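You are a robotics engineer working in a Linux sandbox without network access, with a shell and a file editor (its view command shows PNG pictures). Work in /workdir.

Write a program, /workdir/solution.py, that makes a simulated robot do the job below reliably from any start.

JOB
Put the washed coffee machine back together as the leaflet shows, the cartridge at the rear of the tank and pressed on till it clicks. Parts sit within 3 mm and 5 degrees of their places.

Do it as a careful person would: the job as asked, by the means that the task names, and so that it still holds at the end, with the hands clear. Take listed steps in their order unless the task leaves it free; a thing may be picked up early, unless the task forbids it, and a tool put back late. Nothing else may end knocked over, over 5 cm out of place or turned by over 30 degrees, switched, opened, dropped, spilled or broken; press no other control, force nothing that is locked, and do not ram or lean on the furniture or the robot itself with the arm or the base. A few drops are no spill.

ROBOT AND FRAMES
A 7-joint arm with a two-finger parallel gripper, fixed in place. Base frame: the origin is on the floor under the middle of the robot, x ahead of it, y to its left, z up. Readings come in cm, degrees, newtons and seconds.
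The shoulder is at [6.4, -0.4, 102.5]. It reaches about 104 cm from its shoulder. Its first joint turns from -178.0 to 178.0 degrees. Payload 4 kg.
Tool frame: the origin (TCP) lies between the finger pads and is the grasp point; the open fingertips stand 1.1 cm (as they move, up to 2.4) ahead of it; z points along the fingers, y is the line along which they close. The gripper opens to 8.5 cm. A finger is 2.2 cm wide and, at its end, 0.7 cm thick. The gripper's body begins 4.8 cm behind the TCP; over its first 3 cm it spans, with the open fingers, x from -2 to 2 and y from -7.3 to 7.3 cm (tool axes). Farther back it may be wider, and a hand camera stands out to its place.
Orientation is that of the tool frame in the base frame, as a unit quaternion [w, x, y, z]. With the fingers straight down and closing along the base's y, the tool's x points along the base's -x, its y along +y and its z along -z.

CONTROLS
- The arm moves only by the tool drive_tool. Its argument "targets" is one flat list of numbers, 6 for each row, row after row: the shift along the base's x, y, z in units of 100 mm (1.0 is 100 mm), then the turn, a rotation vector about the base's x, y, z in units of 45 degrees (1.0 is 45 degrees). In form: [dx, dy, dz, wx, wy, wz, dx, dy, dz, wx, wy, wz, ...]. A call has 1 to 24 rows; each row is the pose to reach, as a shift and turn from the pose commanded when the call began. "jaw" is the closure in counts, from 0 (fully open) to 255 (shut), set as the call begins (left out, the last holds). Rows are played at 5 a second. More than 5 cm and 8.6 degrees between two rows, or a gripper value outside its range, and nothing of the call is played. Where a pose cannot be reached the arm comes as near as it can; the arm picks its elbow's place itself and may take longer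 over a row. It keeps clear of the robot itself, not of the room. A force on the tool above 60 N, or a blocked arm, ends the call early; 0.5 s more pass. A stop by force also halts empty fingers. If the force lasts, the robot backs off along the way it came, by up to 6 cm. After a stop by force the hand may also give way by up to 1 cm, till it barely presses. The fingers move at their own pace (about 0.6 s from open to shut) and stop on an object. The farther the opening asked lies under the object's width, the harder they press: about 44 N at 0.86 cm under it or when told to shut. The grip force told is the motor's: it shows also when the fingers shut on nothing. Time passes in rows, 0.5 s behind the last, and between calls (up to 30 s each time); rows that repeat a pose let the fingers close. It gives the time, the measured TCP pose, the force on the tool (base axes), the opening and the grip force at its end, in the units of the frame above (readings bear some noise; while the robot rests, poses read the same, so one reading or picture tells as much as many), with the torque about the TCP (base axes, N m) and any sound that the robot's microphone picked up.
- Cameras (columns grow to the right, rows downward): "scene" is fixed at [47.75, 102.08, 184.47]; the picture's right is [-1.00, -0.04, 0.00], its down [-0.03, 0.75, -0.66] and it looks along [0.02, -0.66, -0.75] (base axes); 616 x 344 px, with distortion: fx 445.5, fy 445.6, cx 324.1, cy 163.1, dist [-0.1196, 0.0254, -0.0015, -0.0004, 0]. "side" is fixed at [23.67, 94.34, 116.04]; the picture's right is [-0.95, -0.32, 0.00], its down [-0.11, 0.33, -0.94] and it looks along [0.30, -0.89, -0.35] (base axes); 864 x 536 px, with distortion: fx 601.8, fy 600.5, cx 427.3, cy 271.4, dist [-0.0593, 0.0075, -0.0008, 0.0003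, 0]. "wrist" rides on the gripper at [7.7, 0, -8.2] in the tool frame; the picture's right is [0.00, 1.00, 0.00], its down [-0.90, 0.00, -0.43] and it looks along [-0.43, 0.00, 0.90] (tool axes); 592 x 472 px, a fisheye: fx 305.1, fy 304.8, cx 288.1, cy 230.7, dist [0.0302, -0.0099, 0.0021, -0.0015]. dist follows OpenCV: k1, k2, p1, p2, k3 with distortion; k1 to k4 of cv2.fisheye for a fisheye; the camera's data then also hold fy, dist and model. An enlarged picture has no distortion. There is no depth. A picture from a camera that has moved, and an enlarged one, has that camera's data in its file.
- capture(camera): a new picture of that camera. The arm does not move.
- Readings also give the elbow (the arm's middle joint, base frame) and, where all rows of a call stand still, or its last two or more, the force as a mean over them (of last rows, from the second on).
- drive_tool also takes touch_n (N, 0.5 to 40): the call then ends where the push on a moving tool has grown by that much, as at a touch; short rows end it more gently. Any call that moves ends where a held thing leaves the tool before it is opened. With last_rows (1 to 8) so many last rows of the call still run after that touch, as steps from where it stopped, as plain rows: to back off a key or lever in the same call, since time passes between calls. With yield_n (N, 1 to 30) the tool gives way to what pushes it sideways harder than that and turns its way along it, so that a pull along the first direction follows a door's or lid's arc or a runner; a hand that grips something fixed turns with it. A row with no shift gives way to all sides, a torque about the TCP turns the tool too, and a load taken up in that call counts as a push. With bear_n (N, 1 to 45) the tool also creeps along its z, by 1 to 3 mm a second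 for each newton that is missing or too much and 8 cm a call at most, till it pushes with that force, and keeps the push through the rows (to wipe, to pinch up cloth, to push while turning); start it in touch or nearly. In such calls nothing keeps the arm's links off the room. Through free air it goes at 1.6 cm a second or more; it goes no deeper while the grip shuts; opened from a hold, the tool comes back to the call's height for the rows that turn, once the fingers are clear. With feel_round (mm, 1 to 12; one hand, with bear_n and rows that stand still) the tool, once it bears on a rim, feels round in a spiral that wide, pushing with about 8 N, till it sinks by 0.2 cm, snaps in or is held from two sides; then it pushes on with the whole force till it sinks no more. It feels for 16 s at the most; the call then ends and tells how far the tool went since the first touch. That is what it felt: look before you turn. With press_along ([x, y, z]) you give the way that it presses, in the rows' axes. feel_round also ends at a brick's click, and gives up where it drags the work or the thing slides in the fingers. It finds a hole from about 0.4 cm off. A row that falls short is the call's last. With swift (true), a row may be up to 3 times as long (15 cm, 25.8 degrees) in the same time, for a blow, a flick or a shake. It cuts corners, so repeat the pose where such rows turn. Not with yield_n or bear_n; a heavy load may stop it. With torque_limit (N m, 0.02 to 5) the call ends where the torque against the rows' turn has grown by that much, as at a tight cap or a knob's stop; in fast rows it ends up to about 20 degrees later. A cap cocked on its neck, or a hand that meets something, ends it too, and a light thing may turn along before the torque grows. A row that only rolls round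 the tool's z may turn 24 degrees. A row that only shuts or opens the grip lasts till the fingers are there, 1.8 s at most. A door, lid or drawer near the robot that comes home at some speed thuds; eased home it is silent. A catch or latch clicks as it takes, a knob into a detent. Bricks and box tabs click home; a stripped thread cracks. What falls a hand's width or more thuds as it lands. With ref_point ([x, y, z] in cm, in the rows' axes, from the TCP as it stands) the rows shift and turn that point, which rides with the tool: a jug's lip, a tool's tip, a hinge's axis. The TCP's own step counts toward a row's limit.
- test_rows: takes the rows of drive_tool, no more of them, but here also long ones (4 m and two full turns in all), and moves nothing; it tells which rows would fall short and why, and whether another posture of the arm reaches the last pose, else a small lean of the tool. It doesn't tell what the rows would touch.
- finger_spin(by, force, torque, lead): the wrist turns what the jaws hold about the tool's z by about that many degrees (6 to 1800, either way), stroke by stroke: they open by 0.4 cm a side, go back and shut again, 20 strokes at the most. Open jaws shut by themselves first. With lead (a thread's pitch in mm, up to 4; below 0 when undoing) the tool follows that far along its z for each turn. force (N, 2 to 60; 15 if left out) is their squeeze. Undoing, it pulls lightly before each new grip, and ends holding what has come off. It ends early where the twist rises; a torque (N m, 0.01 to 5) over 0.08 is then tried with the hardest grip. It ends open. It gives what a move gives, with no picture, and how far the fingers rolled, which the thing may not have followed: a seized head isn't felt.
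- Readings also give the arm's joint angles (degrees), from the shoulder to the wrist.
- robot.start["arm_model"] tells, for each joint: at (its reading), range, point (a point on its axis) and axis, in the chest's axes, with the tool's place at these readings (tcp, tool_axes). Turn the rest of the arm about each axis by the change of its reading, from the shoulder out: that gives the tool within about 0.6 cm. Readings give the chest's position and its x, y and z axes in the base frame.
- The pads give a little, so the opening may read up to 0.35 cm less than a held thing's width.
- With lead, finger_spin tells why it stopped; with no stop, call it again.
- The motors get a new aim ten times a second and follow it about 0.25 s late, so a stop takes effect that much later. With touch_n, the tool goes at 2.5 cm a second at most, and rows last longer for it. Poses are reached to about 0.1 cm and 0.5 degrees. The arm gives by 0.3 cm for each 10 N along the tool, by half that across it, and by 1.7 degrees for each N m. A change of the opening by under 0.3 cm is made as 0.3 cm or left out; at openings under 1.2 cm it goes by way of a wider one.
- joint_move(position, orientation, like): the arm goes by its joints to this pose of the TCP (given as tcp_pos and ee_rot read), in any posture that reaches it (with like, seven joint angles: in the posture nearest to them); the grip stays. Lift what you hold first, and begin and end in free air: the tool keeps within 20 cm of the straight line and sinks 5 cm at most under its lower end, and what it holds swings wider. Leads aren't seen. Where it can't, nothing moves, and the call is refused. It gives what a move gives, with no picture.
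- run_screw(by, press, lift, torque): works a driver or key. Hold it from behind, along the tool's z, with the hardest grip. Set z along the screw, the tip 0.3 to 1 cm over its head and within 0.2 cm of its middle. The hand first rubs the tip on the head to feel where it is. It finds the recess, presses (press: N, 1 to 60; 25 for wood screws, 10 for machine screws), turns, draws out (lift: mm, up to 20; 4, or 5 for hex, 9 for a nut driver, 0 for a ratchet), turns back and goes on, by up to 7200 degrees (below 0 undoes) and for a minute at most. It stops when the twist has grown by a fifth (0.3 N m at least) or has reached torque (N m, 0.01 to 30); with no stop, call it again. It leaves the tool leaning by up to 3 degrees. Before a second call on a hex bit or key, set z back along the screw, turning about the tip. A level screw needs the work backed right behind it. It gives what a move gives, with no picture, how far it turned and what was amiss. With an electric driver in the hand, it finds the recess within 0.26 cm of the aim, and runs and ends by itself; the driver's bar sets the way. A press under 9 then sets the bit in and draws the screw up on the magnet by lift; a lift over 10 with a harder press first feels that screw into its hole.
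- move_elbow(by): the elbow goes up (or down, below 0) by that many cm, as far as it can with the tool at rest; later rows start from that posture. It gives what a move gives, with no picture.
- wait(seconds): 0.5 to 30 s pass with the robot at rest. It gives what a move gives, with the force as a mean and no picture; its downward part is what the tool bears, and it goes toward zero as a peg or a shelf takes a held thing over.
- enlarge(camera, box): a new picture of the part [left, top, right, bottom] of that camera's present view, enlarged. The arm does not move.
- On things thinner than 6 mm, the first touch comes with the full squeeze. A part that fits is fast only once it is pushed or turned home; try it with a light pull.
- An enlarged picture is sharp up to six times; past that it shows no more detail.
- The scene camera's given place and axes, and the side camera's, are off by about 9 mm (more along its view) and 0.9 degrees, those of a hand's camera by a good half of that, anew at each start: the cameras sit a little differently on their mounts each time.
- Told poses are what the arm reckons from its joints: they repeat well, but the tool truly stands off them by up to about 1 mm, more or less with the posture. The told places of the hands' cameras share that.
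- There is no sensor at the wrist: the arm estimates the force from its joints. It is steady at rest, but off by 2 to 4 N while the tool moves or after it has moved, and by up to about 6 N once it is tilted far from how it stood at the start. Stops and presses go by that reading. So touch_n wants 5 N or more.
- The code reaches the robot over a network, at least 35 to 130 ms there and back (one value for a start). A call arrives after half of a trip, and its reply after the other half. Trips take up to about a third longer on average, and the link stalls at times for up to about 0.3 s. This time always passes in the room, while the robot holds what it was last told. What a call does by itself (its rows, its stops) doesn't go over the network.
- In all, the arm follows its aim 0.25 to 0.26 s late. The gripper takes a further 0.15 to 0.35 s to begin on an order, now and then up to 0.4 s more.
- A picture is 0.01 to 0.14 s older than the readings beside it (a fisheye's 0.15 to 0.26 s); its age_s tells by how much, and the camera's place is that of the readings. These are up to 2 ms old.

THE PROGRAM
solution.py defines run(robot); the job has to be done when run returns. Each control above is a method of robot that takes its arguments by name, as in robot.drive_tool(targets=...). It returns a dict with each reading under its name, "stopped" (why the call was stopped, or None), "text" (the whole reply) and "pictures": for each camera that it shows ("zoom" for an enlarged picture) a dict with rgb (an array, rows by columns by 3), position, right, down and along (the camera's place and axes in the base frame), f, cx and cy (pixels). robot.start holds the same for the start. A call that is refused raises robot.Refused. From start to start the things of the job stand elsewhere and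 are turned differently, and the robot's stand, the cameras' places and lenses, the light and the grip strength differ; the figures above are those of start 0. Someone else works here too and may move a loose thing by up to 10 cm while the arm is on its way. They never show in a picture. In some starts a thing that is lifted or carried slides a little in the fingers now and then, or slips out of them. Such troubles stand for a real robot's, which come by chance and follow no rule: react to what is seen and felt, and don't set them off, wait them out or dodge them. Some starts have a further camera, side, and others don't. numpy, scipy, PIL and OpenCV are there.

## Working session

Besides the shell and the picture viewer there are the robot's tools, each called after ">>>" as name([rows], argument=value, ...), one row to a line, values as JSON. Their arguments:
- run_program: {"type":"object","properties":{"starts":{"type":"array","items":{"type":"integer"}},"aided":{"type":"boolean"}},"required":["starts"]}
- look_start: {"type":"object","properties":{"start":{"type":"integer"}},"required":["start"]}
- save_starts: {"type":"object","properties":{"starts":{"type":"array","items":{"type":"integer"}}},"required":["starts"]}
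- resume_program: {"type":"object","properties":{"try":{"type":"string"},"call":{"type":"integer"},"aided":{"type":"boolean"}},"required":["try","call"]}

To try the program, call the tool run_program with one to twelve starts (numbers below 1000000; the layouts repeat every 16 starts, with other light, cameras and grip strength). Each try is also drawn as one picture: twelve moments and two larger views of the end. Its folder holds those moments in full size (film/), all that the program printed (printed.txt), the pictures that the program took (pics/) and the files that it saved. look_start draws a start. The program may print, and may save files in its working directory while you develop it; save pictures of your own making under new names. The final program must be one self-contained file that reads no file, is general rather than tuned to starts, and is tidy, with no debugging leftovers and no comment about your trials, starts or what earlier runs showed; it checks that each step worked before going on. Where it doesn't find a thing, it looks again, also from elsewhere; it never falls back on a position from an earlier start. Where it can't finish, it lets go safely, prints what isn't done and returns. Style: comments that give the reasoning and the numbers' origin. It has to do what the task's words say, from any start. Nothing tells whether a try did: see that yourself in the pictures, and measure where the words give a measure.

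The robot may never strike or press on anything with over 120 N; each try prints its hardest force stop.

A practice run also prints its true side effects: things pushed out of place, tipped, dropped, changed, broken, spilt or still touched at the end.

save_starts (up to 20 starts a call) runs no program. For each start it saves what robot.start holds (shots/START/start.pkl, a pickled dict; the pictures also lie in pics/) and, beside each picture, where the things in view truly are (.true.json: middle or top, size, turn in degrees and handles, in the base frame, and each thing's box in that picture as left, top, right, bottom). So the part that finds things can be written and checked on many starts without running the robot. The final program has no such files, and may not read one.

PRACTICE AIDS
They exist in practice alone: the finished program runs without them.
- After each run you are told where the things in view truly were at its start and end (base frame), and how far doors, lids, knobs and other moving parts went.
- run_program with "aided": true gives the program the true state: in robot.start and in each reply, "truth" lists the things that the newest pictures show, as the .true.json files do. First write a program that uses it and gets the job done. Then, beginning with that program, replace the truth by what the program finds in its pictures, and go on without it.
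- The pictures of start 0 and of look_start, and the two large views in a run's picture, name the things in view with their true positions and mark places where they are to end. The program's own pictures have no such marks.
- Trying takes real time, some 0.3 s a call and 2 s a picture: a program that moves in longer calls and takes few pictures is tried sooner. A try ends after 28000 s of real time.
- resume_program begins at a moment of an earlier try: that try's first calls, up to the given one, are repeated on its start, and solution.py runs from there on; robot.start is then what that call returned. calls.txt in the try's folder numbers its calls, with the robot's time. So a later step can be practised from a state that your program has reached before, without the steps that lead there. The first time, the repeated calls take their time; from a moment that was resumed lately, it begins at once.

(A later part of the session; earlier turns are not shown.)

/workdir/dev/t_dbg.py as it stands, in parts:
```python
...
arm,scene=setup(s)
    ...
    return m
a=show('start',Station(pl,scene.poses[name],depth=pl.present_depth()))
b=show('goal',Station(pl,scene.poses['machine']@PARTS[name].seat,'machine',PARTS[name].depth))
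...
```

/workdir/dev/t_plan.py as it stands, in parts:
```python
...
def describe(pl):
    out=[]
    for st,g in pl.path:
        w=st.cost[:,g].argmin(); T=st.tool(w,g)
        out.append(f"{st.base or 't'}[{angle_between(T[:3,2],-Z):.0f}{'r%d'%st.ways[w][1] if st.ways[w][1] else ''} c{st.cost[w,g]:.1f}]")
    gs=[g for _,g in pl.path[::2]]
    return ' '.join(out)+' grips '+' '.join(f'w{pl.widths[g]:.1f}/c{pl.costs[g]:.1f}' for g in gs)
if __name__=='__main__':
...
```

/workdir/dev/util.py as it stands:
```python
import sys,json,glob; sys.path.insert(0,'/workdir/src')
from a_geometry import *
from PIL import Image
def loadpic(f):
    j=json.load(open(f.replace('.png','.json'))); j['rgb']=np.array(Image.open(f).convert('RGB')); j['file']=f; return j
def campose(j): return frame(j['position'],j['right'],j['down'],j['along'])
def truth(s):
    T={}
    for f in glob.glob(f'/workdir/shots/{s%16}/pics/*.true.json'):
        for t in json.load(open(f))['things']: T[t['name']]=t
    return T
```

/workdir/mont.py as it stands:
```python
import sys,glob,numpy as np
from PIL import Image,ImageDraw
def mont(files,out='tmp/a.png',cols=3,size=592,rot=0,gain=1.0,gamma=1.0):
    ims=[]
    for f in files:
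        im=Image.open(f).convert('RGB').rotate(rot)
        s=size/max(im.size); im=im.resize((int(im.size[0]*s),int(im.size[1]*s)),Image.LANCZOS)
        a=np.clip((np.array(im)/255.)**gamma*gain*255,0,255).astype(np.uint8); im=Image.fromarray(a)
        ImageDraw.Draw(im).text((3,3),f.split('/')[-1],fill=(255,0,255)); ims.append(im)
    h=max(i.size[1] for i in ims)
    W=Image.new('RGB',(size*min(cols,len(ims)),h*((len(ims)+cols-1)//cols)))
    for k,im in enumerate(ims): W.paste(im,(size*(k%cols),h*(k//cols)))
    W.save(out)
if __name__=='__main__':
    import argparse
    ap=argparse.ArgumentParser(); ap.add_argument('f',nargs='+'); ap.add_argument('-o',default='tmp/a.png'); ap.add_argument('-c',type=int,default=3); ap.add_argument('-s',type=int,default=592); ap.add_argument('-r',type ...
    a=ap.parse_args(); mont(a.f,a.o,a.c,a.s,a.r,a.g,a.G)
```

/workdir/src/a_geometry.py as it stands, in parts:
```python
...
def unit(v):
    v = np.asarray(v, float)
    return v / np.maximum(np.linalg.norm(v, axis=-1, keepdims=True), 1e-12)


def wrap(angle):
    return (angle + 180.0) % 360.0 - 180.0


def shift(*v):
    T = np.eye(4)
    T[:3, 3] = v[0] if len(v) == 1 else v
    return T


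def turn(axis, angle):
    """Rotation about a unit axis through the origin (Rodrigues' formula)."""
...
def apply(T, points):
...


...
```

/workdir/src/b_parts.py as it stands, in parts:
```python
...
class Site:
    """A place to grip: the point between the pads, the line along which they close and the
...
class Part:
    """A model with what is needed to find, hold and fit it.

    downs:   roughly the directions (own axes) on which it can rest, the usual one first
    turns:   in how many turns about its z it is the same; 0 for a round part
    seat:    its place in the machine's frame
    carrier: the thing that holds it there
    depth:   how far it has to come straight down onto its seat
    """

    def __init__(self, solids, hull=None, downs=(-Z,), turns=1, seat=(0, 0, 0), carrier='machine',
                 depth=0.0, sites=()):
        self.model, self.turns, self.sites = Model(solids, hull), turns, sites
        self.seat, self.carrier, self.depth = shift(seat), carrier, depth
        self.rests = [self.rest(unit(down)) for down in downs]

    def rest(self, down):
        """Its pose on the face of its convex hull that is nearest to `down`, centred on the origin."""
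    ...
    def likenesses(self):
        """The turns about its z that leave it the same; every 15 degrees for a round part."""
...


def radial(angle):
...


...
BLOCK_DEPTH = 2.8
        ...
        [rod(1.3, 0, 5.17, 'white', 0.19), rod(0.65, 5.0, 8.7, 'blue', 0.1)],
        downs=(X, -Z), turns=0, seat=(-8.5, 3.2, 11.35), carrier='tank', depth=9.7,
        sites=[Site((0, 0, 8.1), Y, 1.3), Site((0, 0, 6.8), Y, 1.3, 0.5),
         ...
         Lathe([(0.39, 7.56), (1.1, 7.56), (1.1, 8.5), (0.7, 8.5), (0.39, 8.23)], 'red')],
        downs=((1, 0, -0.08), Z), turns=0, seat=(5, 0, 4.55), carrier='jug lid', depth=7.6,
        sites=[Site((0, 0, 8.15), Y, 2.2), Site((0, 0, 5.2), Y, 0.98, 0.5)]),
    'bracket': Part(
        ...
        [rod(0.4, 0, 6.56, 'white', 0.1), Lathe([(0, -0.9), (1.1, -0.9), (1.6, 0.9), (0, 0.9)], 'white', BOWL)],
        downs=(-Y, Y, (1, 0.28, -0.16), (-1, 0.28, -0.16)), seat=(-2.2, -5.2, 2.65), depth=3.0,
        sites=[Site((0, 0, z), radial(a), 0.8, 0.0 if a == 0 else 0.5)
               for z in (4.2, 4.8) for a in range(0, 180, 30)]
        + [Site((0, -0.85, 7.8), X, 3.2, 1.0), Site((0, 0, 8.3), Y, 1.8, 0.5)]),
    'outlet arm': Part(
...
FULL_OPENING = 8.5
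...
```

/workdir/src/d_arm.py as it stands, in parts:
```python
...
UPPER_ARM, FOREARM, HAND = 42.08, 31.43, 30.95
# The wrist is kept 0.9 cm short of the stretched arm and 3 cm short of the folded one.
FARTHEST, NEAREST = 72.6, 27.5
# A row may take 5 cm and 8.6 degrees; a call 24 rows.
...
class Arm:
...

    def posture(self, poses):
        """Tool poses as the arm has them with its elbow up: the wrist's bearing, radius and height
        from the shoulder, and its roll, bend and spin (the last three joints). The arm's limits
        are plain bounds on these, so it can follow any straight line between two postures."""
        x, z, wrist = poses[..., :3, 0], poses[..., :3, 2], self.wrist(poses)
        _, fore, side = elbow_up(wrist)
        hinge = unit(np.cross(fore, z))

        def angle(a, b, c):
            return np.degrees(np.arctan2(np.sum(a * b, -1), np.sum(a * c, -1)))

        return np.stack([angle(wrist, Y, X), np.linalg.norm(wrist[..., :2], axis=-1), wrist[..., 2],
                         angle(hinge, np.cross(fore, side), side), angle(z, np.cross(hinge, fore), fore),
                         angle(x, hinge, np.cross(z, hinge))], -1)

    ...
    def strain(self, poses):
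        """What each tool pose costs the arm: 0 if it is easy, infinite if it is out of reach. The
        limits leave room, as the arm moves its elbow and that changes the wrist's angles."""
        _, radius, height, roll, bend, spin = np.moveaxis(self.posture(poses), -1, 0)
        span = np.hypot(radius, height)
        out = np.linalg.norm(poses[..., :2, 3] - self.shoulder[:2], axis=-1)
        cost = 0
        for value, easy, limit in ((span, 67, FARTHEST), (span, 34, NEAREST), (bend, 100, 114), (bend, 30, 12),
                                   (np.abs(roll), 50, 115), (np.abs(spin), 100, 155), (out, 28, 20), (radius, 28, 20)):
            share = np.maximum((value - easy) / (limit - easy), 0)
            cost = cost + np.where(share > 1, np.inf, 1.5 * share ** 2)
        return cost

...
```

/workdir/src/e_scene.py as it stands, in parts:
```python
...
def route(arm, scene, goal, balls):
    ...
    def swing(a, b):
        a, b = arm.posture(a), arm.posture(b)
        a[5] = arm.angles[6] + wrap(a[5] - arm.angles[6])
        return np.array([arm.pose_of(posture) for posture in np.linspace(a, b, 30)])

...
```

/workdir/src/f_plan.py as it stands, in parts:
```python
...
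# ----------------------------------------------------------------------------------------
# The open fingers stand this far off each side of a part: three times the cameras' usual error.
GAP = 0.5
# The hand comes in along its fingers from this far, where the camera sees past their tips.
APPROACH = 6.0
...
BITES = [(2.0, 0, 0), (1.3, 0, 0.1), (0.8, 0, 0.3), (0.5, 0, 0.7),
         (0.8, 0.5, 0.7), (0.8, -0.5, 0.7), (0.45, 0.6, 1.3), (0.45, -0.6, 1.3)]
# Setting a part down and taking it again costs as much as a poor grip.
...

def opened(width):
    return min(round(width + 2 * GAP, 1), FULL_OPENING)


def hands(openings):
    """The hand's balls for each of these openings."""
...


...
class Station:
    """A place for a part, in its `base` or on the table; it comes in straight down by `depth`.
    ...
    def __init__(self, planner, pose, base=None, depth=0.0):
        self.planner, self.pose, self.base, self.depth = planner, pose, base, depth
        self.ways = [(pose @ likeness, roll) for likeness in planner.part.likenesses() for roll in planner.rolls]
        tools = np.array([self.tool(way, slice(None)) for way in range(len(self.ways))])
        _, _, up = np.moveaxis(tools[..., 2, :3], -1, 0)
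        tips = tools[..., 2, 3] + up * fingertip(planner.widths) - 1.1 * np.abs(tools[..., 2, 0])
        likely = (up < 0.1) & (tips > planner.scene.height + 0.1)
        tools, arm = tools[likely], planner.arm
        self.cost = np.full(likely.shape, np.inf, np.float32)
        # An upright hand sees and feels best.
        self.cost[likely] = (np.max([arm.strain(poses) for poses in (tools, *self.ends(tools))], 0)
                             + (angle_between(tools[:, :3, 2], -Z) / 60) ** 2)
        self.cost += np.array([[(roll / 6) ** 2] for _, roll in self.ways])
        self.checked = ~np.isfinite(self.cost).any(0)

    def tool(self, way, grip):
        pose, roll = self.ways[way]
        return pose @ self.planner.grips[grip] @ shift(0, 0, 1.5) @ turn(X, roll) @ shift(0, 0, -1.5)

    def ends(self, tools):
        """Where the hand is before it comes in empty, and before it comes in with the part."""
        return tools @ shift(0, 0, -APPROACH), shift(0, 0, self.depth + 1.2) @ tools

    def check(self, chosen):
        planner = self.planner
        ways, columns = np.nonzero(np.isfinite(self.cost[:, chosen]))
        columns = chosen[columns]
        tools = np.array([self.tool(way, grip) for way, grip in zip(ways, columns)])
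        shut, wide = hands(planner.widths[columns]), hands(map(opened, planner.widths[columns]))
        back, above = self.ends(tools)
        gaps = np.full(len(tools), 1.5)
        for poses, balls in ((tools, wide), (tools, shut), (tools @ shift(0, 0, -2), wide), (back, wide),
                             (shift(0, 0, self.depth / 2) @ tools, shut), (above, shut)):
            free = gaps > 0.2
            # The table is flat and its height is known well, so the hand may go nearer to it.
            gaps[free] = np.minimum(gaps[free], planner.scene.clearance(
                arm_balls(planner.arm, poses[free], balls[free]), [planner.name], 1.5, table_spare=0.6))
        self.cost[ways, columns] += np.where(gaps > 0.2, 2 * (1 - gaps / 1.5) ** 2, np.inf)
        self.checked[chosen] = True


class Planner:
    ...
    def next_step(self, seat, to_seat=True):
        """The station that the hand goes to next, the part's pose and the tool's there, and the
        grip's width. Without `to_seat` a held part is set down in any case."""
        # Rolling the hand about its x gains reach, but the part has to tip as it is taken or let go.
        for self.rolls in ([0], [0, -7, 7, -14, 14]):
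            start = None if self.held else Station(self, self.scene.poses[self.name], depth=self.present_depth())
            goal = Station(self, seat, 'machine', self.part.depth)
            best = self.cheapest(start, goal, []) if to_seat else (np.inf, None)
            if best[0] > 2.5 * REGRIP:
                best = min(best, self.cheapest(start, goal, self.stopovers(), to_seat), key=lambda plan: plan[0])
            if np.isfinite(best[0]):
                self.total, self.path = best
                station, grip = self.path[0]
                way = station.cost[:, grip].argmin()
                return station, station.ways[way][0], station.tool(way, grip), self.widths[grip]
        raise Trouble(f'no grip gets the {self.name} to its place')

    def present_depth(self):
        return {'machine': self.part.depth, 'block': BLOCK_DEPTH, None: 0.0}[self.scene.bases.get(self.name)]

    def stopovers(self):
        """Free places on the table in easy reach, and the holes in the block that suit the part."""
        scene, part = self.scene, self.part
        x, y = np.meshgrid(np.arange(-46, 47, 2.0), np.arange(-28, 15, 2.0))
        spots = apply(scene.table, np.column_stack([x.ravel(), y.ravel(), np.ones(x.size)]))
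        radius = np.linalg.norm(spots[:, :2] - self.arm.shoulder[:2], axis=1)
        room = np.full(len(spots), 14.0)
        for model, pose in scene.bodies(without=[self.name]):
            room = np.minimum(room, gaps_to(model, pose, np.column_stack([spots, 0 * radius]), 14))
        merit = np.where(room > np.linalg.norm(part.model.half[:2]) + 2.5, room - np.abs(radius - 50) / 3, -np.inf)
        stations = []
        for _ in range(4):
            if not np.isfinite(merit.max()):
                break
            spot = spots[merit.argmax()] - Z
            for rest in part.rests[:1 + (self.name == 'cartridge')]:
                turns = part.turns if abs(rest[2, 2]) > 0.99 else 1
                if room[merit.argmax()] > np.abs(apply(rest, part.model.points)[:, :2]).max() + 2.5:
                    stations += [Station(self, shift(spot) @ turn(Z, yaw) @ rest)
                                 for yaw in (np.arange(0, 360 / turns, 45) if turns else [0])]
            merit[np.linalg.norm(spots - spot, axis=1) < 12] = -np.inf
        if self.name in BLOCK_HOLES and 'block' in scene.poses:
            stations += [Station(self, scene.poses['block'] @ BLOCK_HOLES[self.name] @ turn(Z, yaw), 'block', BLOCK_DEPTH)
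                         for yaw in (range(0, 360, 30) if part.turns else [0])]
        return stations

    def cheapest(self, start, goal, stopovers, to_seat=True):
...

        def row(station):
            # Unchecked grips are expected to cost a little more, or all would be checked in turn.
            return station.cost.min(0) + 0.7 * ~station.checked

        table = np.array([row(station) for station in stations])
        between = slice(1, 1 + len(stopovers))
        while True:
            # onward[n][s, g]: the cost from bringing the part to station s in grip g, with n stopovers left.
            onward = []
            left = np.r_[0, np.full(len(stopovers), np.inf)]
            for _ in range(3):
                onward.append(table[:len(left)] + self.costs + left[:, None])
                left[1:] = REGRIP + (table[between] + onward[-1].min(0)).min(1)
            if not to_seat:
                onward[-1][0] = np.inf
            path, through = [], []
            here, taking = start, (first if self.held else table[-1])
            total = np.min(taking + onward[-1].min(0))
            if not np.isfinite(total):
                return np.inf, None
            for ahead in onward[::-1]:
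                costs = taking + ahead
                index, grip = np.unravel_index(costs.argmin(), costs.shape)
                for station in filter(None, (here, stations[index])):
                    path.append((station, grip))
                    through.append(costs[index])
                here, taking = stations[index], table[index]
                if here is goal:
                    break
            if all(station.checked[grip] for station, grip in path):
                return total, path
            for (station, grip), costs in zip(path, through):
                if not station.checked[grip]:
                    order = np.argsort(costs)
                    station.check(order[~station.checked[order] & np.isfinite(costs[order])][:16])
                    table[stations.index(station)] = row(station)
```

```bash
cd /workdir && python3 - <<'EOF'
p='src/f_plan.py'; s=open(p).read()
s=s.replace("""# The open fingers stand this far off each side of a part: three times the cameras' usual error.
GAP = 0.5
""","""# The open fingers stand this far off each side of a part: three times the camera's usual error.
# In the machine, where room is short and they only have to let go, less will do.
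GAP, TIGHT_GAP = 0.5, 0.3
""")
s=s.replace("""def opened(width):
    return min(round(width + 2 * GAP, 1), FULL_OPENING)
""","""def opened(width, base=None):
    return min(round(width + 2 * (TIGHT_GAP if base == 'machine' else GAP), 1), FULL_OPENING)
""")
s=s.replace("""        shut, wide = hands(planner.widths[columns]), hands(map(opened, planner.widths[columns]))
""","""        shut, wide = hands(planner.widths[columns]), hands(opened(w, self.base) for w in planner.widths[columns])
""")
s=s.replace("Station(self, self.scene.poses[self.name], depth=self.present_depth())","self.present()")
s=s.replace("""    def present_depth(self):
        return {'machine': self.part.depth, 'block': BLOCK_DEPTH, None: 0.0}[self.scene.bases.get(self.name)]
""","""    def present(self):
        base = self.scene.bases.get(self.name)
        return Station(self, self.scene.poses[self.name], base, {'machine': self.part.depth, 'block': BLOCK_DEPTH}.get(base, 0))
""")
open(p,'w').write(s)
p='src/b_parts.py'; s=open(p).read()
s=s.replace("Site((0, 0, 8.15), Y, 2.2)","Site((0, 0, 8.3), Y, 2.2)")
open(p,'w').write(s)
EOF
cd dev; sed -i "s/Station(pl,scene.poses\[name\],depth=pl.present_depth())/pl.present()/" t_dbg.py; python3 t_dbg.py 0 scoop | head -6; (python3 t_plan.py 0 1 2 3 4 5 6 7 > /tmp/p1.txt & python3 t_plan.py 8 9 10 11 12 13 14 15 > /tmp/p2.txt; wait); cat /tmp/p1.txt /tmp/p2.txt | awk '/=====/ || /FAIL/ || /cartridge|scoop/ || $(NF>1?2:1)+0>4 || $3+0>4'
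```

```text
start optimistic 429 checked 12
    {70: 2.4, 80: 1.9, 90: 1.4}
goal optimistic 577 checked 0
    {}
       machine [-1.33, -1.4]       outlet arm [3.0, 3.0]       scoop [3.0, 3.0]       block [3.0, 3.0]       leaflet [3.0, 3.0]       tank [-1.55, -1.55]       cartridge [3.0, 3.0]       pipe [1.95, 1.95]       tank lid [-1.53, -1.53]       jug [2.73, 2.53]       jug lid [3.0, 2.93]       tube [3.0, 3.0]       bracket [-0.95, -1.02]       basket [0.16, 0.16]       mesh [1.43, 1.43]       basket lid [-0.04, -0.04]
both 0
{'tank': 2256, 'cartridge': 1878, 'pipe': 1530, 'tank lid': 706, 'jug': 1958, 'jug lid': 864, 'tube': 930, 'bracket': 2348, 'basket': 102, 'mesh': 794, 'basket lid': 688, 'scoop': 4856, 'outlet arm': 1713} 5.569423198699951
===== 0 []
  cartridge     7.6  5.0s t[20 c0.9] t[70 c1.9] t[10 c0.0] machine[10 c1.1] grips w1.3/c0.7 w1.3/c0.0
  FAIL no grip gets the scoop to its place 3.6
===== 1 []
  cartridge    10.0  4.2s t[15 c0.8] t[90 c4.0] t[20 c0.2] machine[20 c1.2] grips w1.3/c0.7 w1.3/c0.1
  tank lid      5.6  0.1s t[20 c0.3] t[20 c0.1] t[10 c0.0] machine[10 c0.2] grips w2.4/c1.7 w1.2/c0.3
  FAIL no grip gets the scoop to its place 3.4
===== 2 []
  cartridge     7.0  4.4s t[20 c0.7] t[70 c1.5] t[0 c0.0] machine[0 c1.1] grips w1.3/c0.7 w1.3/c0.0
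  scoop        19.2  1.2s t[50 c3.0] block[40 c1.2] block[10 c0.0] block[10 c0.3] block[50 c1.8] machine[50 c3.3] grips w0.8/c1.3 w1.8/c0.5 w0.8/c1.8
===== 3 []
  cartridge     9.0  4.7s t[20 c0.7] t[70 c3.2] t[20 c0.1] machine[20 c1.2] grips w2.6/c0.7 w1.3/c0.1
  scoop        15.9  0.7s t[50 c3.5] block[40 c2.5] block[50 c1.8] machine[50 c2.1] grips w0.8/c1.3 w0.8/c1.8
===== 4 []
  cartridge    10.1  4.6s t[15 c1.4] t[90 c3.6] t[20 c0.1] machine[20 c1.3] grips w1.3/c0.7 w1.3/c0.1
  FAIL no grip gets the scoop to its place 3.7
===== 5 []
  cartridge     7.1  5.3s t[40 c0.7] t[50 c1.1] t[0 c0.0] machine[0 c1.1] grips w2.6/c1.3 w1.3/c0.0
  FAIL no grip gets the scoop to its place 4.4
===== 6 []
  cartridge    10.4  4.5s t[18 c1.7] t[80 c3.1] t[0 c0.0] machine[0 c1.1] grips w1.3/c1.3 w1.3/c0.1
  FAIL no grip gets the scoop to its place 3.4
===== 7 []
  cartridge     9.5  6.2s t[18 c1.6] t[80 c2.5] t[10 c0.0] machine[10 c1.1] grips w1.3/c1.3 w1.3/c0.0
  tank lid      5.5  0.1s t[20 c0.1] t[20 c0.1] t[10 c0.0] machine[10 c0.2] grips w2.4/c1.7 w1.2/c0.3
  scoop        15.1  0.9s t[30 c2.2] block[60 c2.4] block[50 c1.8] machine[50 c2.6] grips w0.8/c1.3 w0.8/c1.8
{'tank': 2256, 'cartridge': 1878, 'pipe': 1530, 'tank lid': 706, 'jug': 1958, 'jug lid': 864, 'tube': 930, 'bracket': 2348, 'basket': 102, 'mesh': 794, 'basket lid': 688, 'scoop': 4856, 'outlet arm': 1713} 5.340384006500244
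===== 8 []
  cartridge     8.3  6.6s t[10 c0.9] t[80 c2.0] t[0 c0.0] machine[0 c1.1] grips w1.3/c1.3 w1.3/c0.0
  tank lid      5.5  0.1s t[20 c0.1] t[20 c0.1] t[10 c0.0] machine[10 c0.2] grips w2.4/c1.7 w1.2/c0.3
  scoop        19.7  1.6s t[0 c0.7] t[0 c0.7] t[30 c1.7] block[60 c2.3] block[50 c1.8] machine[50 c2.7] grips w0.8/c0.7 w0.8/c1.3 w0.8/c1.8
===== 9 []
  cartridge     6.9  3.2s t[20 c0.6] t[70 c1.5] t[10 c0.0] machine[10 c1.1] grips w1.3/c0.7 w1.3/c0.0
  scoop        22.0  1.6s t[10 c1.1] t[10 c0.8] t[50 c2.5] block[40 c2.2] block[50 c1.8] machine[50 c3.2] grips w0.8/c1.3 w0.8/c1.3 w0.8/c1.8
===== 10 []
  cartridge     9.0  4.8s t[25 c1.4] t[70 c2.1] t[0 c0.0] machine[0 c1.1] grips w1.3/c1.3 w1.3/c0.0
  scoop        20.9  5.1s t[0 c0.7] t[0 c0.7] t[50 c2.4] block[40 c1.2] block[50 c1.8] machine[50r-7 c4.3] grips w0.8/c0.7 w0.8/c1.3 w0.8/c1.8
===== 11 []
  cartridge     8.0  3.5s t[10 c0.3] t[80 c2.0] t[20 c0.1] machine[20 c1.2] grips w1.3/c1.3 w1.3/c0.1
  scoop        16.2  3.2s t[40 c2.2] block[50 c1.8] block[50 c1.8] machine[50r-7 c4.4] grips w0.8/c1.3 w0.8/c1.8
===== 12 []
  cartridge    11.3  4.6s t[15 c1.2] t[90 c4.9] t[20 c0.1] machine[20 c1.2] grips w1.3/c0.7 w1.3/c0.1
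  FAIL no grip gets the scoop to its place 4.6
===== 13 []
  cartridge     8.9  4.6s t[25 c1.5] t[70 c1.8] t[10 c0.0] machine[10 c1.2] grips w1.3/c1.3 w1.3/c0.0
  scoop        25.1  4.5s t[7r-7 c4.1] t[0 c0.5] t[40 c1.8] block[50 c1.8] block[50 c1.8] machine[50r-7 c4.7] grips w0.8/c1.3 w0.8/c1.3 w0.8/c1.8
  outlet arm    6.6  0.2s t[14r14 c5.8] machine[0 c0.5] grips w2.0/c0.3
===== 14 []
  cartridge     7.7  3.9s t[30 c0.4] t[60 c1.6] t[20 c0.1] machine[20 c1.2] grips w2.6/c1.3 w1.3/c0.1
  scoop        18.7  1.0s t[50 c1.8] block[40 c3.3] block[50 c4.2] machine[50 c3.3] grips w0.8/c1.3 w0.8/c1.8
  outlet arm    9.6  1.1s t[24r-14 c7.1] machine[20 c1.5] grips w2.0/c1.0
===== 15 []
  cartridge    11.4  4.6s t[10 c0.5] t[11 c0.7] t[60 c3.0] machine[30 c2.1] grips w2.6/c0.7 w1.3/c1.3
  tube         10.7  2.4s block[90 c3.8] machine[90 c5.6] grips w2.2/c1.3
  scoop        19.6  3.6s t[0 c0.7] t[0 c0.7] t[30 c1.4] block[60 c2.3] block[50 c1.8] machine[50r7 c3.5] grips w0.8/c0.7 w0.8/c1.3 w0.8/c1.3
```

```bash
cd /workdir && python3 - <<'EOF'
p='src/d_arm.py'; s=open(p).read()
s=s.replace("""    def posture(self, poses):
""","""    def posture(self, poses, like=None):
""")
s=s.replace("""        are plain bounds on these, so it can follow any straight line between two postures.\"\"\"
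""","""        are plain bounds on these, so it can follow any straight line between two postures. Of
        the wrist's two ways to bend, it is the one with less roll, or the one `like` these angles.\"\"\"
""")
s=s.replace("""        hinge = unit(np.cross(fore, z))

        def angle""","""        hinge = unit(np.cross(fore, z))
        usual = side if like is None else apply(turn(fore, like[4]), side)
        hinge = hinge * np.where(np.sum(hinge * usual, -1, keepdims=True) < 0, -1, 1)

        def angle""")
s=s.replace("""        for value, easy, limit in ((span, 67, FARTHEST), (span, 34, NEAREST), (bend, 100, 114), (bend, 30, 12),
                                   (np.abs(roll), 50, 115), (np.abs(spin), 100, 155), (out, 28, 20), (radius, 28, 20)):
""","""        for value, easy, limit in ((span, 67, FARTHEST), (span, 34, NEAREST), (bend, 100, 114), (bend, -25, -90),
                                   (np.abs(bend), 25, 10), (np.abs(roll), 50, 115), (np.abs(spin), 100, 155),
                                   (out, 28, 20), (radius, 28, 20)):
""")
s=s.replace("FARTHEST, NEAREST = 72.6, 27.5","FARTHEST, NEAREST = 72.6, 26.5").replace("and 3 cm short of the folded one","and 2 cm short of the folded one")
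open(p,'w').write(s)
p='src/e_scene.py'; s=open(p).read()
s=s.replace("""        a, b = arm.posture(a), arm.posture(b)
        a[5] = arm.angles[6] + wrap(a[5] - arm.angles[6])
""","""        a, b = arm.posture(a, arm.angles), arm.posture(b)
        a[3:] = arm.angles[4:] + wrap(a[3:] - arm.angles[4:])
""")
open(p,'w').write(s)
p='src/f_plan.py'; s=open(p).read()
s=s.replace("""(0.45, 0.6, 1.3), (0.45, -0.6, 1.3)]""","""(0.45, 0.6, 1.3), (0.45, -0.6, 1.3), (0.35, 0.8, 2.0), (0.35, -0.8, 2.0)]""")
s=s.replace("""        self.ways = [(pose @ likeness, roll) for likeness in planner.part.likenesses() for roll in planner.rolls]
""","""        falls = np.arange(0, planner.part.fall + 0.1, 0.8) if base else [0]
        self.ways = [(shift(0, 0, fall) @ pose @ likeness, roll, fall)
                     for likeness in planner.part.likenesses() for roll in planner.rolls for fall in falls]
        self.seated = np.array([fall == 0 for _, _, fall in self.ways])
""")
s=s.replace("""        self.cost += np.array([[(roll / 6) ** 2] for _, roll in self.ways])
""","""        self.cost += np.array([[(roll / 6) ** 2 + 1.5 * fall] for _, roll, fall in self.ways])
""")
s=s.replace("""        self.cost[likely] = (np.max([arm.strain(poses) for poses in (tools, *self.ends(tools))], 0)
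""","""        self.cost[likely] = (np.max([arm.strain(poses) for poses in (tools, *self.ends(tools))], 0)
""")
s=s.replace("""        pose, roll = self.ways[way]
""","""        pose, roll, _ = self.ways[way]
""")
s=s.replace("""        \"\"\"Where the hand is before it comes in empty, and before it comes in with the part.\"\"\"
        return tools @ shift(0, 0, -APPROACH), shift(0, 0, self.depth + 1.2) @ tools
""","""        \"\"\"Where the hand is, clear of the station, without the part and with it.\"\"\"
        return tools @ shift(0, 0, -self.approach), shift(0, 0, self.depth + 1.2) @ tools
""")
s=s.replace("""        falls = np.arange""","""        self.approach = APPROACH / 2 if base == 'machine' else APPROACH
        falls = np.arange""")
s=s.replace("""                way = station.cost[:, grip].argmin()
""","""                way = np.where(station.seated | bool(self.held), station.cost[:, grip], np.inf).argmin()
""")
s=s.replace("""        def row(station):
            # Unchecked grips are expected to cost a little more, or all would be checked in turn.
            return station.cost.min(0) + 0.7 * ~station.checked

        table = np.array([row(station) for station in stations])
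""","""        def rows(station):
            # Unchecked grips are expected to cost a little more, or all would be checked in turn.
            return np.array([station.cost.min(0), station.cost[station.seated].min(0)]) + 0.7 * ~station.checked

        put, take = table = np.stack([rows(station) for station in stations], 1)
""")
s=s.replace("onward.append(table[:len(left)]","onward.append(put[:len(left)]").replace("(table[between] + onward","(take[between] + onward")
s=s.replace("else table[-1])","else take[-1])").replace("stations[index], table[index]","stations[index], take[index]")
s=s.replace("table[stations.index(station)] = row(station)","table[:, stations.index(station)] = rows(station)")
s=s.replace("part.rests[:1 + (self.name == 'cartridge')]","part.rests[:part.steady]")
open(p,'w').write(s)
p='src/b_parts.py'; s=open(p).read()
s=s.replace("""    turns:   in how""","""    steady:  on how many of those it may be set down
    turns:   in how""")
s=s.replace("""    depth:   how far it has to come straight down onto its seat
""","""    depth:   how far it has to come straight down onto its seat
    fall:    how much of that it may slide by itself, if the hand has no room to go along
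""")
s=s.replace("""downs=(-Z,), turns=1, seat=(0, 0, 0), carrier='machine',
                 depth=0.0, sites=()):""","""downs=(-Z,), steady=1, turns=1, seat=(0, 0, 0), carrier='machine',
                 depth=0.0, fall=0.0, sites=()):""")
s=s.replace("""        self.seat, self.carrier, self.depth = shift(seat), carrier, depth
""","""        self.seat, self.carrier, self.depth, self.fall, self.steady = shift(seat), carrier, depth, fall, steady
""")
s=s.replace("downs=(X, -Z), turns=0, seat=(-8.5, 3.2","downs=(X, -Z), steady=2, turns=0, seat=(-8.5, 3.2")
s=s.replace("carrier='jug lid', depth=7.6,","carrier='jug lid', depth=7.6, fall=0.8,")
s=s.replace("""(-1, 0.28, -0.16)), seat=(-2.2, -5.2, 2.65), depth=3.0,
        sites=[Site((0, 0, z), radial(a), 0.8, 0.0 if a == 0 else 0.5)
               for z in (4.2, 4.8) for a in range(0, 180, 30)]
        + [Site((0, -0.85, 7.8), X, 3.2, 1.0), Site((0, 0, 8.3), Y, 1.8, 0.5)]),""","""(-1, 0.28, -0.16)), steady=2, seat=(-2.2, -5.2, 2.65), depth=3.0, fall=1.6,
        sites=[Site((0, 0, z), radial(a), 0.8, abs(a) / 100) for z in (3.0, 3.8, 4.6) for a in (-45, -20, 0, 20, 45, 90)]
        + [Site((0, 0, 8.3), Y, 1.8, 1.0)]),""")
open(p,'w').write(s)
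EOF
cd dev; sed -i "s/''} c{st.cost/''}{'f%.1f'%st.ways[w][2] if st.ways[w][2] else ''} c{st.cost/" t_plan.py;  sed -i "s/f'w{pl.widths\[g\]:.1f}/f'z{apply(pl.grips[g],(0,0,2))[2]:.1f}a{heading(pl.grips[g][:3,1]):.0f}w{pl.widths[g]:.1f}/" t_plan.py
(python3 t_plan.py 0 1 2 3 4 5 6 7 > /tmp/p1.txt & python3 t_plan.py 8 9 10 11 12 13 14 15 > /tmp/p2.txt; wait); cat /tmp/p1.txt /tmp/p2.txt | awk '/=====/ || /FAIL/ || /cartridge|scoop/ || $(NF>1?2:1)+0>4 || $3+0>4'
```

```text
{'tank': 2868, 'cartridge': 2358, 'pipe': 1926, 'tank lid': 926, 'jug': 2638, 'jug lid': 1124, 'tube': 1162, 'bracket': 2978, 'basket': 158, 'mesh': 1002, 'basket lid': 864, 'scoop': 9528, 'outlet arm': 2145} 8.180427551269531
===== 0 []
  cartridge     7.6  6.1s t[20 c0.9] t[70 c1.9] t[10 c0.0] machine[10 c1.1] grips z8.1a90w1.3/c0.7 z6.6a90w1.3/c0.0
  scoop        14.2  2.8s t[50 c1.9] block[40 c1.6] block[40 c2.8] machine[40 c1.6] grips z4.2a0w0.8/c1.3 z4.2a0w0.8/c2.0
===== 1 []
  cartridge    10.0  4.9s t[15 c0.8] t[90 c4.1] t[20 c0.1] machine[20 c1.2] grips z8.1a90w1.3/c0.7 z7.3a90w1.3/c0.1
  tank lid      5.6  0.1s t[20 c0.3] t[20 c0.1] t[10 c0.0] machine[10 c0.2] grips z1.9a-90w2.4/c1.7 z1.7a180w1.2/c0.3
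  FAIL no grip gets the scoop to its place 14.6
===== 2 []
  cartridge     6.9  5.9s t[20 c0.6] t[70 c1.5] t[0 c0.0] machine[0 c1.1] grips z8.1a90w1.3/c0.7 z6.5a90w1.3/c0.0
  scoop        19.7  4.0s t[30 c2.0] block[60f0.8 c2.6] block[0 c0.0] block[0 c0.0] block[50f0.8 c2.1] machine[50f0.8 c2.7] grips z4.1a0w0.8/c1.3 z7.4a-90w1.8/c1.1 z4.1a-135w0.8/c1.8
===== 3 []
  cartridge     8.1  5.7s t[20 c0.7] t[70 c2.2] t[20 c0.1] machine[20 c1.2] grips z2.8a90w2.6/c0.7 z7.3a90w1.3/c0.1
  scoop        14.8  2.6s t[40 c2.5] block[50f0.8 c2.1] block[40 c1.7] machine[40 c2.2] grips z4.1a0w0.8/c1.3 z4.2a180w0.8/c2.0
===== 4 []
  cartridge    11.2  5.8s t[15 c1.3] t[6 c0.3] t[60 c2.4] machine[30 c2.2] grips z2.8a90w2.6/c0.7 z7.8a90w1.3/c1.3
  scoop        21.5 14.8s t[20r7 c3.3] block[70f1.6 c5.5] block[10 c0.0] machine[12r7f1.6 c5.2] grips z3.1a160w0.8/c2.2 z8.4a-90w1.8/c2.3
===== 5 []
  cartridge     6.8  5.0s t[40 c0.7] t[50 c0.8] t[0 c0.0] machine[0 c1.1] grips z3.7a90w2.6/c1.3 z6.5a90w1.3/c0.0
  scoop        16.9 12.8s t[30 c2.1] block[60f0.8 c2.5] block[10 c0.0] machine[12r7f1.6 c5.0] grips z4.1a0w0.8/c1.3 z8.5a-90w1.8/c3.0
===== 6 []
  cartridge    10.1  4.9s t[15 c0.7] t[90 c3.9] t[10 c0.0] machine[10 c1.1] grips z8.7a90w1.3/c1.3 z7.3a90w1.3/c0.1
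  FAIL no grip gets the scoop to its place 15.0
===== 7 []
  cartridge     9.5  7.4s t[18 c1.6] t[80 c2.5] t[10 c0.0] machine[10 c1.1] grips z8.7a90w1.3/c1.3 z6.6a90w1.3/c0.0
  tank lid      5.5  0.1s t[20 c0.1] t[20 c0.1] t[10 c0.0] machine[10 c0.2] grips z1.9a90w2.4/c1.7 z1.7a0w1.2/c0.3
  scoop        15.5  3.4s t[30 c2.2] block[60f0.8 c2.6] block[40 c2.8] machine[40 c1.6] grips z4.1a0w0.8/c1.3 z4.2a0w0.8/c2.0
{'tank': 2868, 'cartridge': 2358, 'pipe': 1926, 'tank lid': 926, 'jug': 2638, 'jug lid': 1124, 'tube': 1162, 'bracket': 2978, 'basket': 158, 'mesh': 1002, 'basket lid': 864, 'scoop': 9528, 'outlet arm': 2145} 8.177767753601074
===== 8 []
  cartridge     8.0  7.4s t[10 c0.6] t[80 c2.0] t[0 c0.0] machine[0 c1.1] grips z8.7a90w1.3/c1.3 z6.5a90w1.3/c0.0
  tank lid      5.5  0.2s t[20 c0.1] t[20 c0.1] t[10 c0.0] machine[10 c0.2] grips z1.9a-90w2.4/c1.7 z1.7a0w1.2/c0.3
  scoop        20.6  5.8s t[0 c0.7] t[0 c0.7] t[30 c1.7] block[60f0.8 c3.0] block[50f0.8 c2.1] machine[50f0.8 c2.7] grips z4.6a180w0.8/c0.7 z4.1a0w0.8/c1.3 z4.1a-135w0.8/c1.8
===== 9 []
  cartridge     6.8  5.8s t[50 c0.9] t[40 c0.5] t[10 c0.0] machine[10 c1.1] grips z3.8a90w2.6/c1.3 z6.6a90w1.3/c0.0
  scoop        21.4  5.6s t[10 c0.8] t[10 c0.8] t[40 c1.6] block[50f0.8 c2.8] block[50f0.8 c2.1] machine[50f0.8 c2.9] grips z3.6a180w0.8/c1.3 z4.1a180w0.8/c1.3 z4.1a-135w0.8/c1.8
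===== 10 []
  cartridge     8.6  6.2s t[33 c1.7] t[60 c1.5] t[0 c0.0] machine[0 c1.1] grips z7.6a90w1.3/c1.3 z6.5a90w1.3/c0.0
  scoop        17.3  3.1s t[20 c1.2] block[70f1.6 c4.8] block[50f0.8 c2.1] machine[50f0.8 c3.1] grips z4.0a0w0.8/c1.3 z4.1a-135w0.8/c1.8
===== 11 []
  cartridge     8.0  4.6s t[10 c0.3] t[80 c2.0] t[20 c0.1] machine[20 c1.2] grips z8.7a90w1.3/c1.3 z7.3a90w1.3/c0.1
  scoop        15.6  3.3s t[40 c2.2] block[50f0.8 c2.1] block[50f0.8 c3.1] machine[50f0.8 c2.3] grips z4.1a0w0.8/c1.3 z4.1a20w0.8/c1.5
===== 12 []
  cartridge    11.1  5.2s t[0 c0.4] t[6 c0.9] t[60 c2.5] machine[30 c2.4] grips z2.8a90w2.6/c0.7 z7.8a90w1.3/c1.3
  scoop        20.5  6.9s t[4 c0.7] t[0 c0.5] t[50 c2.0] block[40 c1.7] block[50f0.8 c2.6] machine[50f0.8 c2.7] grips z2.4a0w0.8/c1.3 z4.2a0w0.8/c1.3 z4.1a45w0.8/c1.8
===== 13 []
  cartridge     8.9  5.5s t[25 c1.5] t[70 c1.8] t[10 c0.0] machine[10 c1.2] grips z7.5a90w1.3/c1.3 z6.6a90w1.3/c0.0
  scoop        21.5  4.2s t[10 c2.1] t[10 c0.8] t[50 c1.9] block[40 c1.6] block[40 c2.5] machine[40 c2.0] grips z2.4a0w0.8/c1.3 z4.2a0w0.8/c1.3 z4.2a0w0.8/c2.0
  outlet arm    6.3  0.3s t[14r14 c5.8] machine[0 c0.2] grips z1.6a90w2.0/c0.3
===== 14 []
  cartridge     7.7  4.6s t[30 c0.4] t[60 c1.6] t[20 c0.1] machine[20 c1.2] grips z2.3a90w2.6/c1.3 z7.3a90w1.3/c0.1
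  scoop        15.6  3.3s t[40 c1.6] block[50 c2.8] block[50f0.8 c2.1] machine[50f0.8 c2.9] grips z4.1a180w0.8/c1.3 z4.1a-135w0.8/c1.8
  outlet arm    8.9  1.2s t[24r-14 c7.1] machine[20 c0.7] grips z1.7a90w2.0/c1.0
===== 15 []
  cartridge    10.7  5.2s t[10 c0.5] t[11 c0.7] t[60 c2.4] machine[30 c2.1] grips z2.8a90w2.6/c0.7 z7.8a90w1.3/c1.3
  scoop        19.0  4.4s t[0 c0.7] t[0 c0.7] t[50 c2.0] block[40 c1.6] block[40 c1.7] machine[40 c2.4] grips z3.0a0w0.8/c0.7 z4.2a0w0.8/c1.3 z4.2a180w0.8/c2.0
```

```bash
cd /workdir && cat dev/leaf.py; ls runs/00[2-8]*/pics | head -70
```

```text
from util import *
import pickle
mount=pickle.load(open('fit3.pkl','rb'))[0]
j=loadpic('/workdir/runs/002_start2/pics/003_zoom.png'); C=campose(j)@mount
T=shift(82.6,-21.3,74)@turn(Z,-86)@shift(0,-9.65,0.1)@turn(X,54)
u,v=np.meshgrid(np.arange(-24,24,.05),np.arange(36,-3,-.05))
P=apply(inv(C)@T,np.stack([u,v,0*u],-1)); uv=(P[...,:2]/P[...,2:]*j['f']+[j['cx'],j['cy']]).astype(np.float32)
im=cv2.remap(j['rgb'],uv[...,0],uv[...,1],cv2.INTER_CUBIC)
for a in range(-22,23,2): cv2.line(im,(int((a+24)*20),0),(int((a+24)*20),30),(0,200,0),1); cv2.putText(im,str(a),(int((a+24)*20),42),0,.4,(0,255,255))
for a in range(-2,36,2): cv2.line(im,(0,int((36-a)*20)),(30,int((36-a)*20)),(0,200,0),1); cv2.putText(im,str(a),(30,int((36-a)*20)),0,.4,(0,255,255))
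Image.fromarray(im).save('/workdir/tmp/a.png')
runs/002_start2/pics:
000_scene.json
000_scene.png
000_side.json
000_side.png
000_wrist.json
000_wrist.png
002_wrist.json
002_wrist.png
003_zoom.json
003_zoom.png
004_zoom.json
004_zoom.png
005_zoom.json
005_zoom.png
006_zoom.json
006_zoom.png
007_zoom.json
007_zoom.png

runs/003_start2/pics:
000_scene.json
000_scene.png
000_side.json
000_side.png
000_wrist.json
000_wrist.png
003_zoom.json
003_zoom.png
007_zoom.json
007_zoom.png
010_zoom.json
010_zoom.png
014_zoom.json
014_zoom.png
017_zoom.json
017_zoom.png
021_zoom.json
021_zoom.png
024_zoom.json
024_zoom.png

runs/004_start2/pics:
000_scene.json
000_scene.png
000_side.json
000_side.png
000_wrist.json
000_wrist.png
004_zoom.json
004_zoom.png
007_zoom.json
007_zoom.png
013_zoom.json
013_zoom.png
017_zoom.json
017_zoom.png

runs/005_start2/pics:
000_scene.json
000_scene.png
000_side.json
000_side.png
000_wrist.json
000_wrist.png
004_zoom.json
004_zoom.png
007_zoom.json
007_zoom.png
012_zoom.json
```

```bash
cd /workdir && python3 mont.py runs/002_start2/pics/00[4-7]_zoom.png -c 2 -s 592 -r 0 -G 0.8 -o tmp/a.png
```

```text
(no output)
```

View /workdir/tmp/a.png

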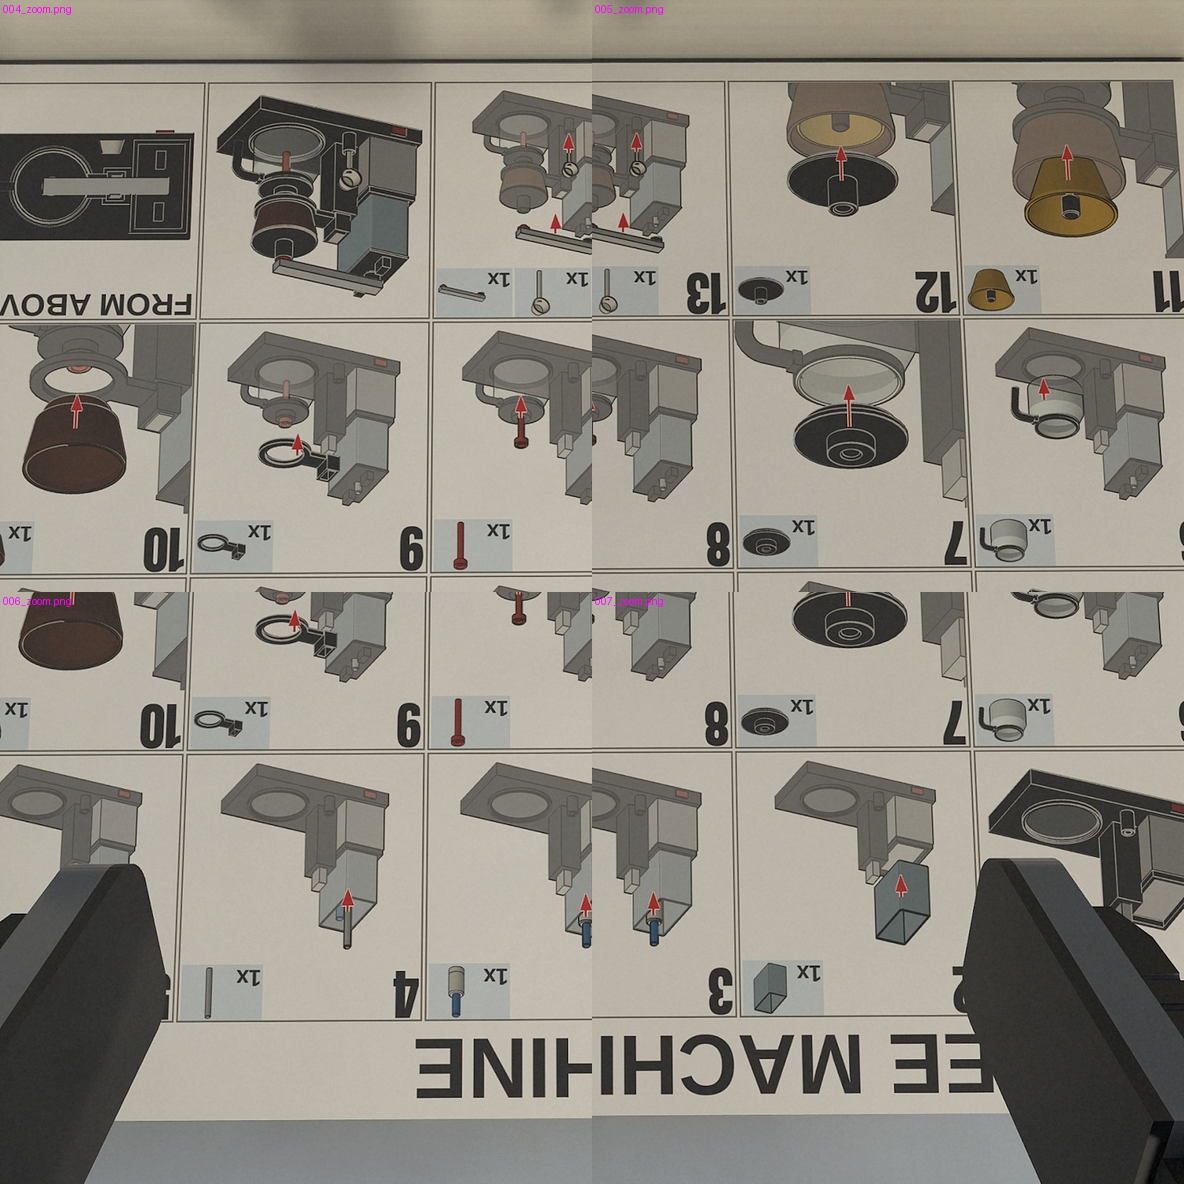

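```bash
cd /workdir && python3 - <<'EOF'
p='src/b_parts.py'; s=open(p).read()
s=s.replace("""depth=3.0, fall=1.6,
        sites=[Site((0, 0, z), radial(a), 0.8, abs(a) / 100) for z in (3.0, 3.8, 4.6) for a in (-45, -20, 0, 20, 45, 90)]
        + [Site((0, 0, 8.3), Y, 1.8, 1.0)]),""","""depth=3.0, fall=2.0,
        sites=[Site((0, 0, 8.75), Y, 1.8)]
        + [Site((0, 0, z), across, 0.8, 0.5) for z in (3.0, 3.8, 4.6) for across in (X, Y)]),""")
s=s.replace("depth=7.6, fall=0.8,","depth=7.6, fall=1.0,")
open(p,'w').write(s)
p='src/f_plan.py'; s=open(p).read()
s=s.replace("np.arange(0, planner.part.fall + 0.1, 0.8)","np.arange(0, planner.part.fall + 0.1, 0.5)").replace("1.5 * fall]","0.7 * fall]")
open(p,'w').write(s)
EOF
cd dev; python3 t_dbg.py 0 scoop | head -6
(python3 t_plan.py 0 1 2 3 4 5 6 7 > /tmp/p1.txt & python3 t_plan.py 8 9 10 11 12 13 14 15 > /tmp/p2.txt; wait); cat /tmp/p1.txt /tmp/p2.txt | awk '/=====/ || /FAIL/ || /scoop/'
```

```text
start optimistic 428 checked 44
    {40: 3.7, 50: 4.2, 70: 2.8, 80: 2.4, 90: 1.9}
goal optimistic 711 checked 36
    {0: 3.3, 10: 3.9, 40: 3.5, 50: 4.3}
both 0
None [ 44.92 -26.94  74.9 ] [ 0. -1. -0.]
{'tank': 2868, 'cartridge': 2358, 'pipe': 1926, 'tank lid': 926, 'jug': 2638, 'jug lid': 1124, 'tube': 1162, 'bracket': 2978, 'basket': 158, 'mesh': 1002, 'basket lid': 864, 'scoop': 3540, 'outlet arm': 2145} 8.510927200317383
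===== 0 []
  scoop        11.2  1.6s t[50 c1.9] block[40f0.5 c1.2] block[0 c0.0] machine[0f2.0 c2.6] grips z4.2a0w0.8/c1.8 z8.7a-90w1.8/c0.7
===== 1 []
  FAIL no grip gets the scoop to its place 8.9
===== 2 []
  scoop        12.0  1.5s t[30 c2.0] block[60f1.0 c1.9] block[0 c0.0] machine[0f2.0 c2.6] grips z4.1a0w0.8/c1.8 z8.7a-90w1.8/c0.7
===== 3 []
  scoop        12.2  1.3s t[40 c2.5] block[50f1.0 c1.5] block[0 c0.0] machine[0f2.0 c2.7] grips z4.1a0w0.8/c1.8 z8.7a-90w1.8/c0.7
===== 4 []
  FAIL no grip gets the scoop to its place 8.4
===== 5 []
  scoop        12.0  1.7s t[30 c2.1] block[60f1.0 c1.8] block[0 c0.0] machine[0f2.0 c2.6] grips z4.1a0w0.8/c1.8 z8.7a-90w1.8/c0.7
===== 6 []
  scoop        12.7  1.4s t[40 c2.5] block[50f1.0 c1.5] block[0 c0.0] machine[0f2.0 c3.2] grips z4.1a0w0.8/c1.8 z8.7a-90w1.8/c0.7
===== 7 []
  scoop        12.2  1.5s t[30 c2.2] block[60f1.0 c1.8] block[0 c0.0] machine[0f2.0 c2.6] grips z4.1a0w0.8/c1.8 z8.7a-90w1.8/c0.7
{'tank': 2868, 'cartridge': 2358, 'pipe': 1926, 'tank lid': 926, 'jug': 2638, 'jug lid': 1124, 'tube': 1162, 'bracket': 2978, 'basket': 158, 'mesh': 1002, 'basket lid': 864, 'scoop': 3540, 'outlet arm': 2145} 8.029773473739624
===== 8 []
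  scoop        13.7  1.9s t[10 c1.2] block[80f0.5 c4.9] block[0 c0.1] machine[0f2.0 c2.6] grips z4.6a180w0.8/c1.2 z8.7a-90w1.8/c0.7
===== 9 []
  scoop        18.1  3.4s t[10 c0.8] t[10 c0.8] t[40 c2.1] block[50f1.0 c1.5] block[0 c0.0] machine[0f2.0 c2.6] grips z3.6a180w0.8/c1.8 z4.1a0w0.8/c1.8 z8.7a-90w1.8/c0.7
===== 10 []
  scoop        12.2  1.9s t[20 c1.2] block[70f2.0 c2.9] block[0 c0.0] machine[0f2.0 c2.6] grips z4.0a0w0.8/c1.8 z8.7a-90w1.8/c0.7
===== 11 []
  scoop        11.8  1.3s t[40 c2.2] block[50f1.0 c1.5] block[0 c0.0] machine[0f2.0 c2.6] grips z4.1a0w0.8/c1.8 z8.7a-90w1.8/c0.7
===== 12 []
  scoop        14.5  2.0s t[6 c1.5] block[80f2.0 c5.4] block[0 c0.0] machine[0f2.0 c2.7] grips z2.4a180w0.8/c1.2 z8.7a-90w1.8/c0.7
===== 13 []
  scoop        18.9  3.2s t[10 c2.1] t[10 c0.8] t[40 c1.6] block[50f1.0 c1.5] block[0 c0.0] machine[0f2.0 c2.6] grips z2.4a0w0.8/c1.8 z4.1a0w0.8/c1.8 z8.7a90w1.8/c0.7
===== 14 []
  scoop        11.2  1.2s t[50 c1.8] block[40f0.5 c1.2] block[0 c0.0] machine[0f2.0 c2.6] grips z4.2a180w0.8/c1.8 z8.7a-90w1.8/c0.7
===== 15 []
  scoop        19.9  2.2s t[0 c0.7] t[0 c0.7] t[40 c1.6] block[50f1.0 c1.5] block[40f1.0 c1.2] machine[40 c2.4] grips z3.0a0w0.8/c1.2 z4.1a0w0.8/c1.8 z4.2a180w0.8/c2.5
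```

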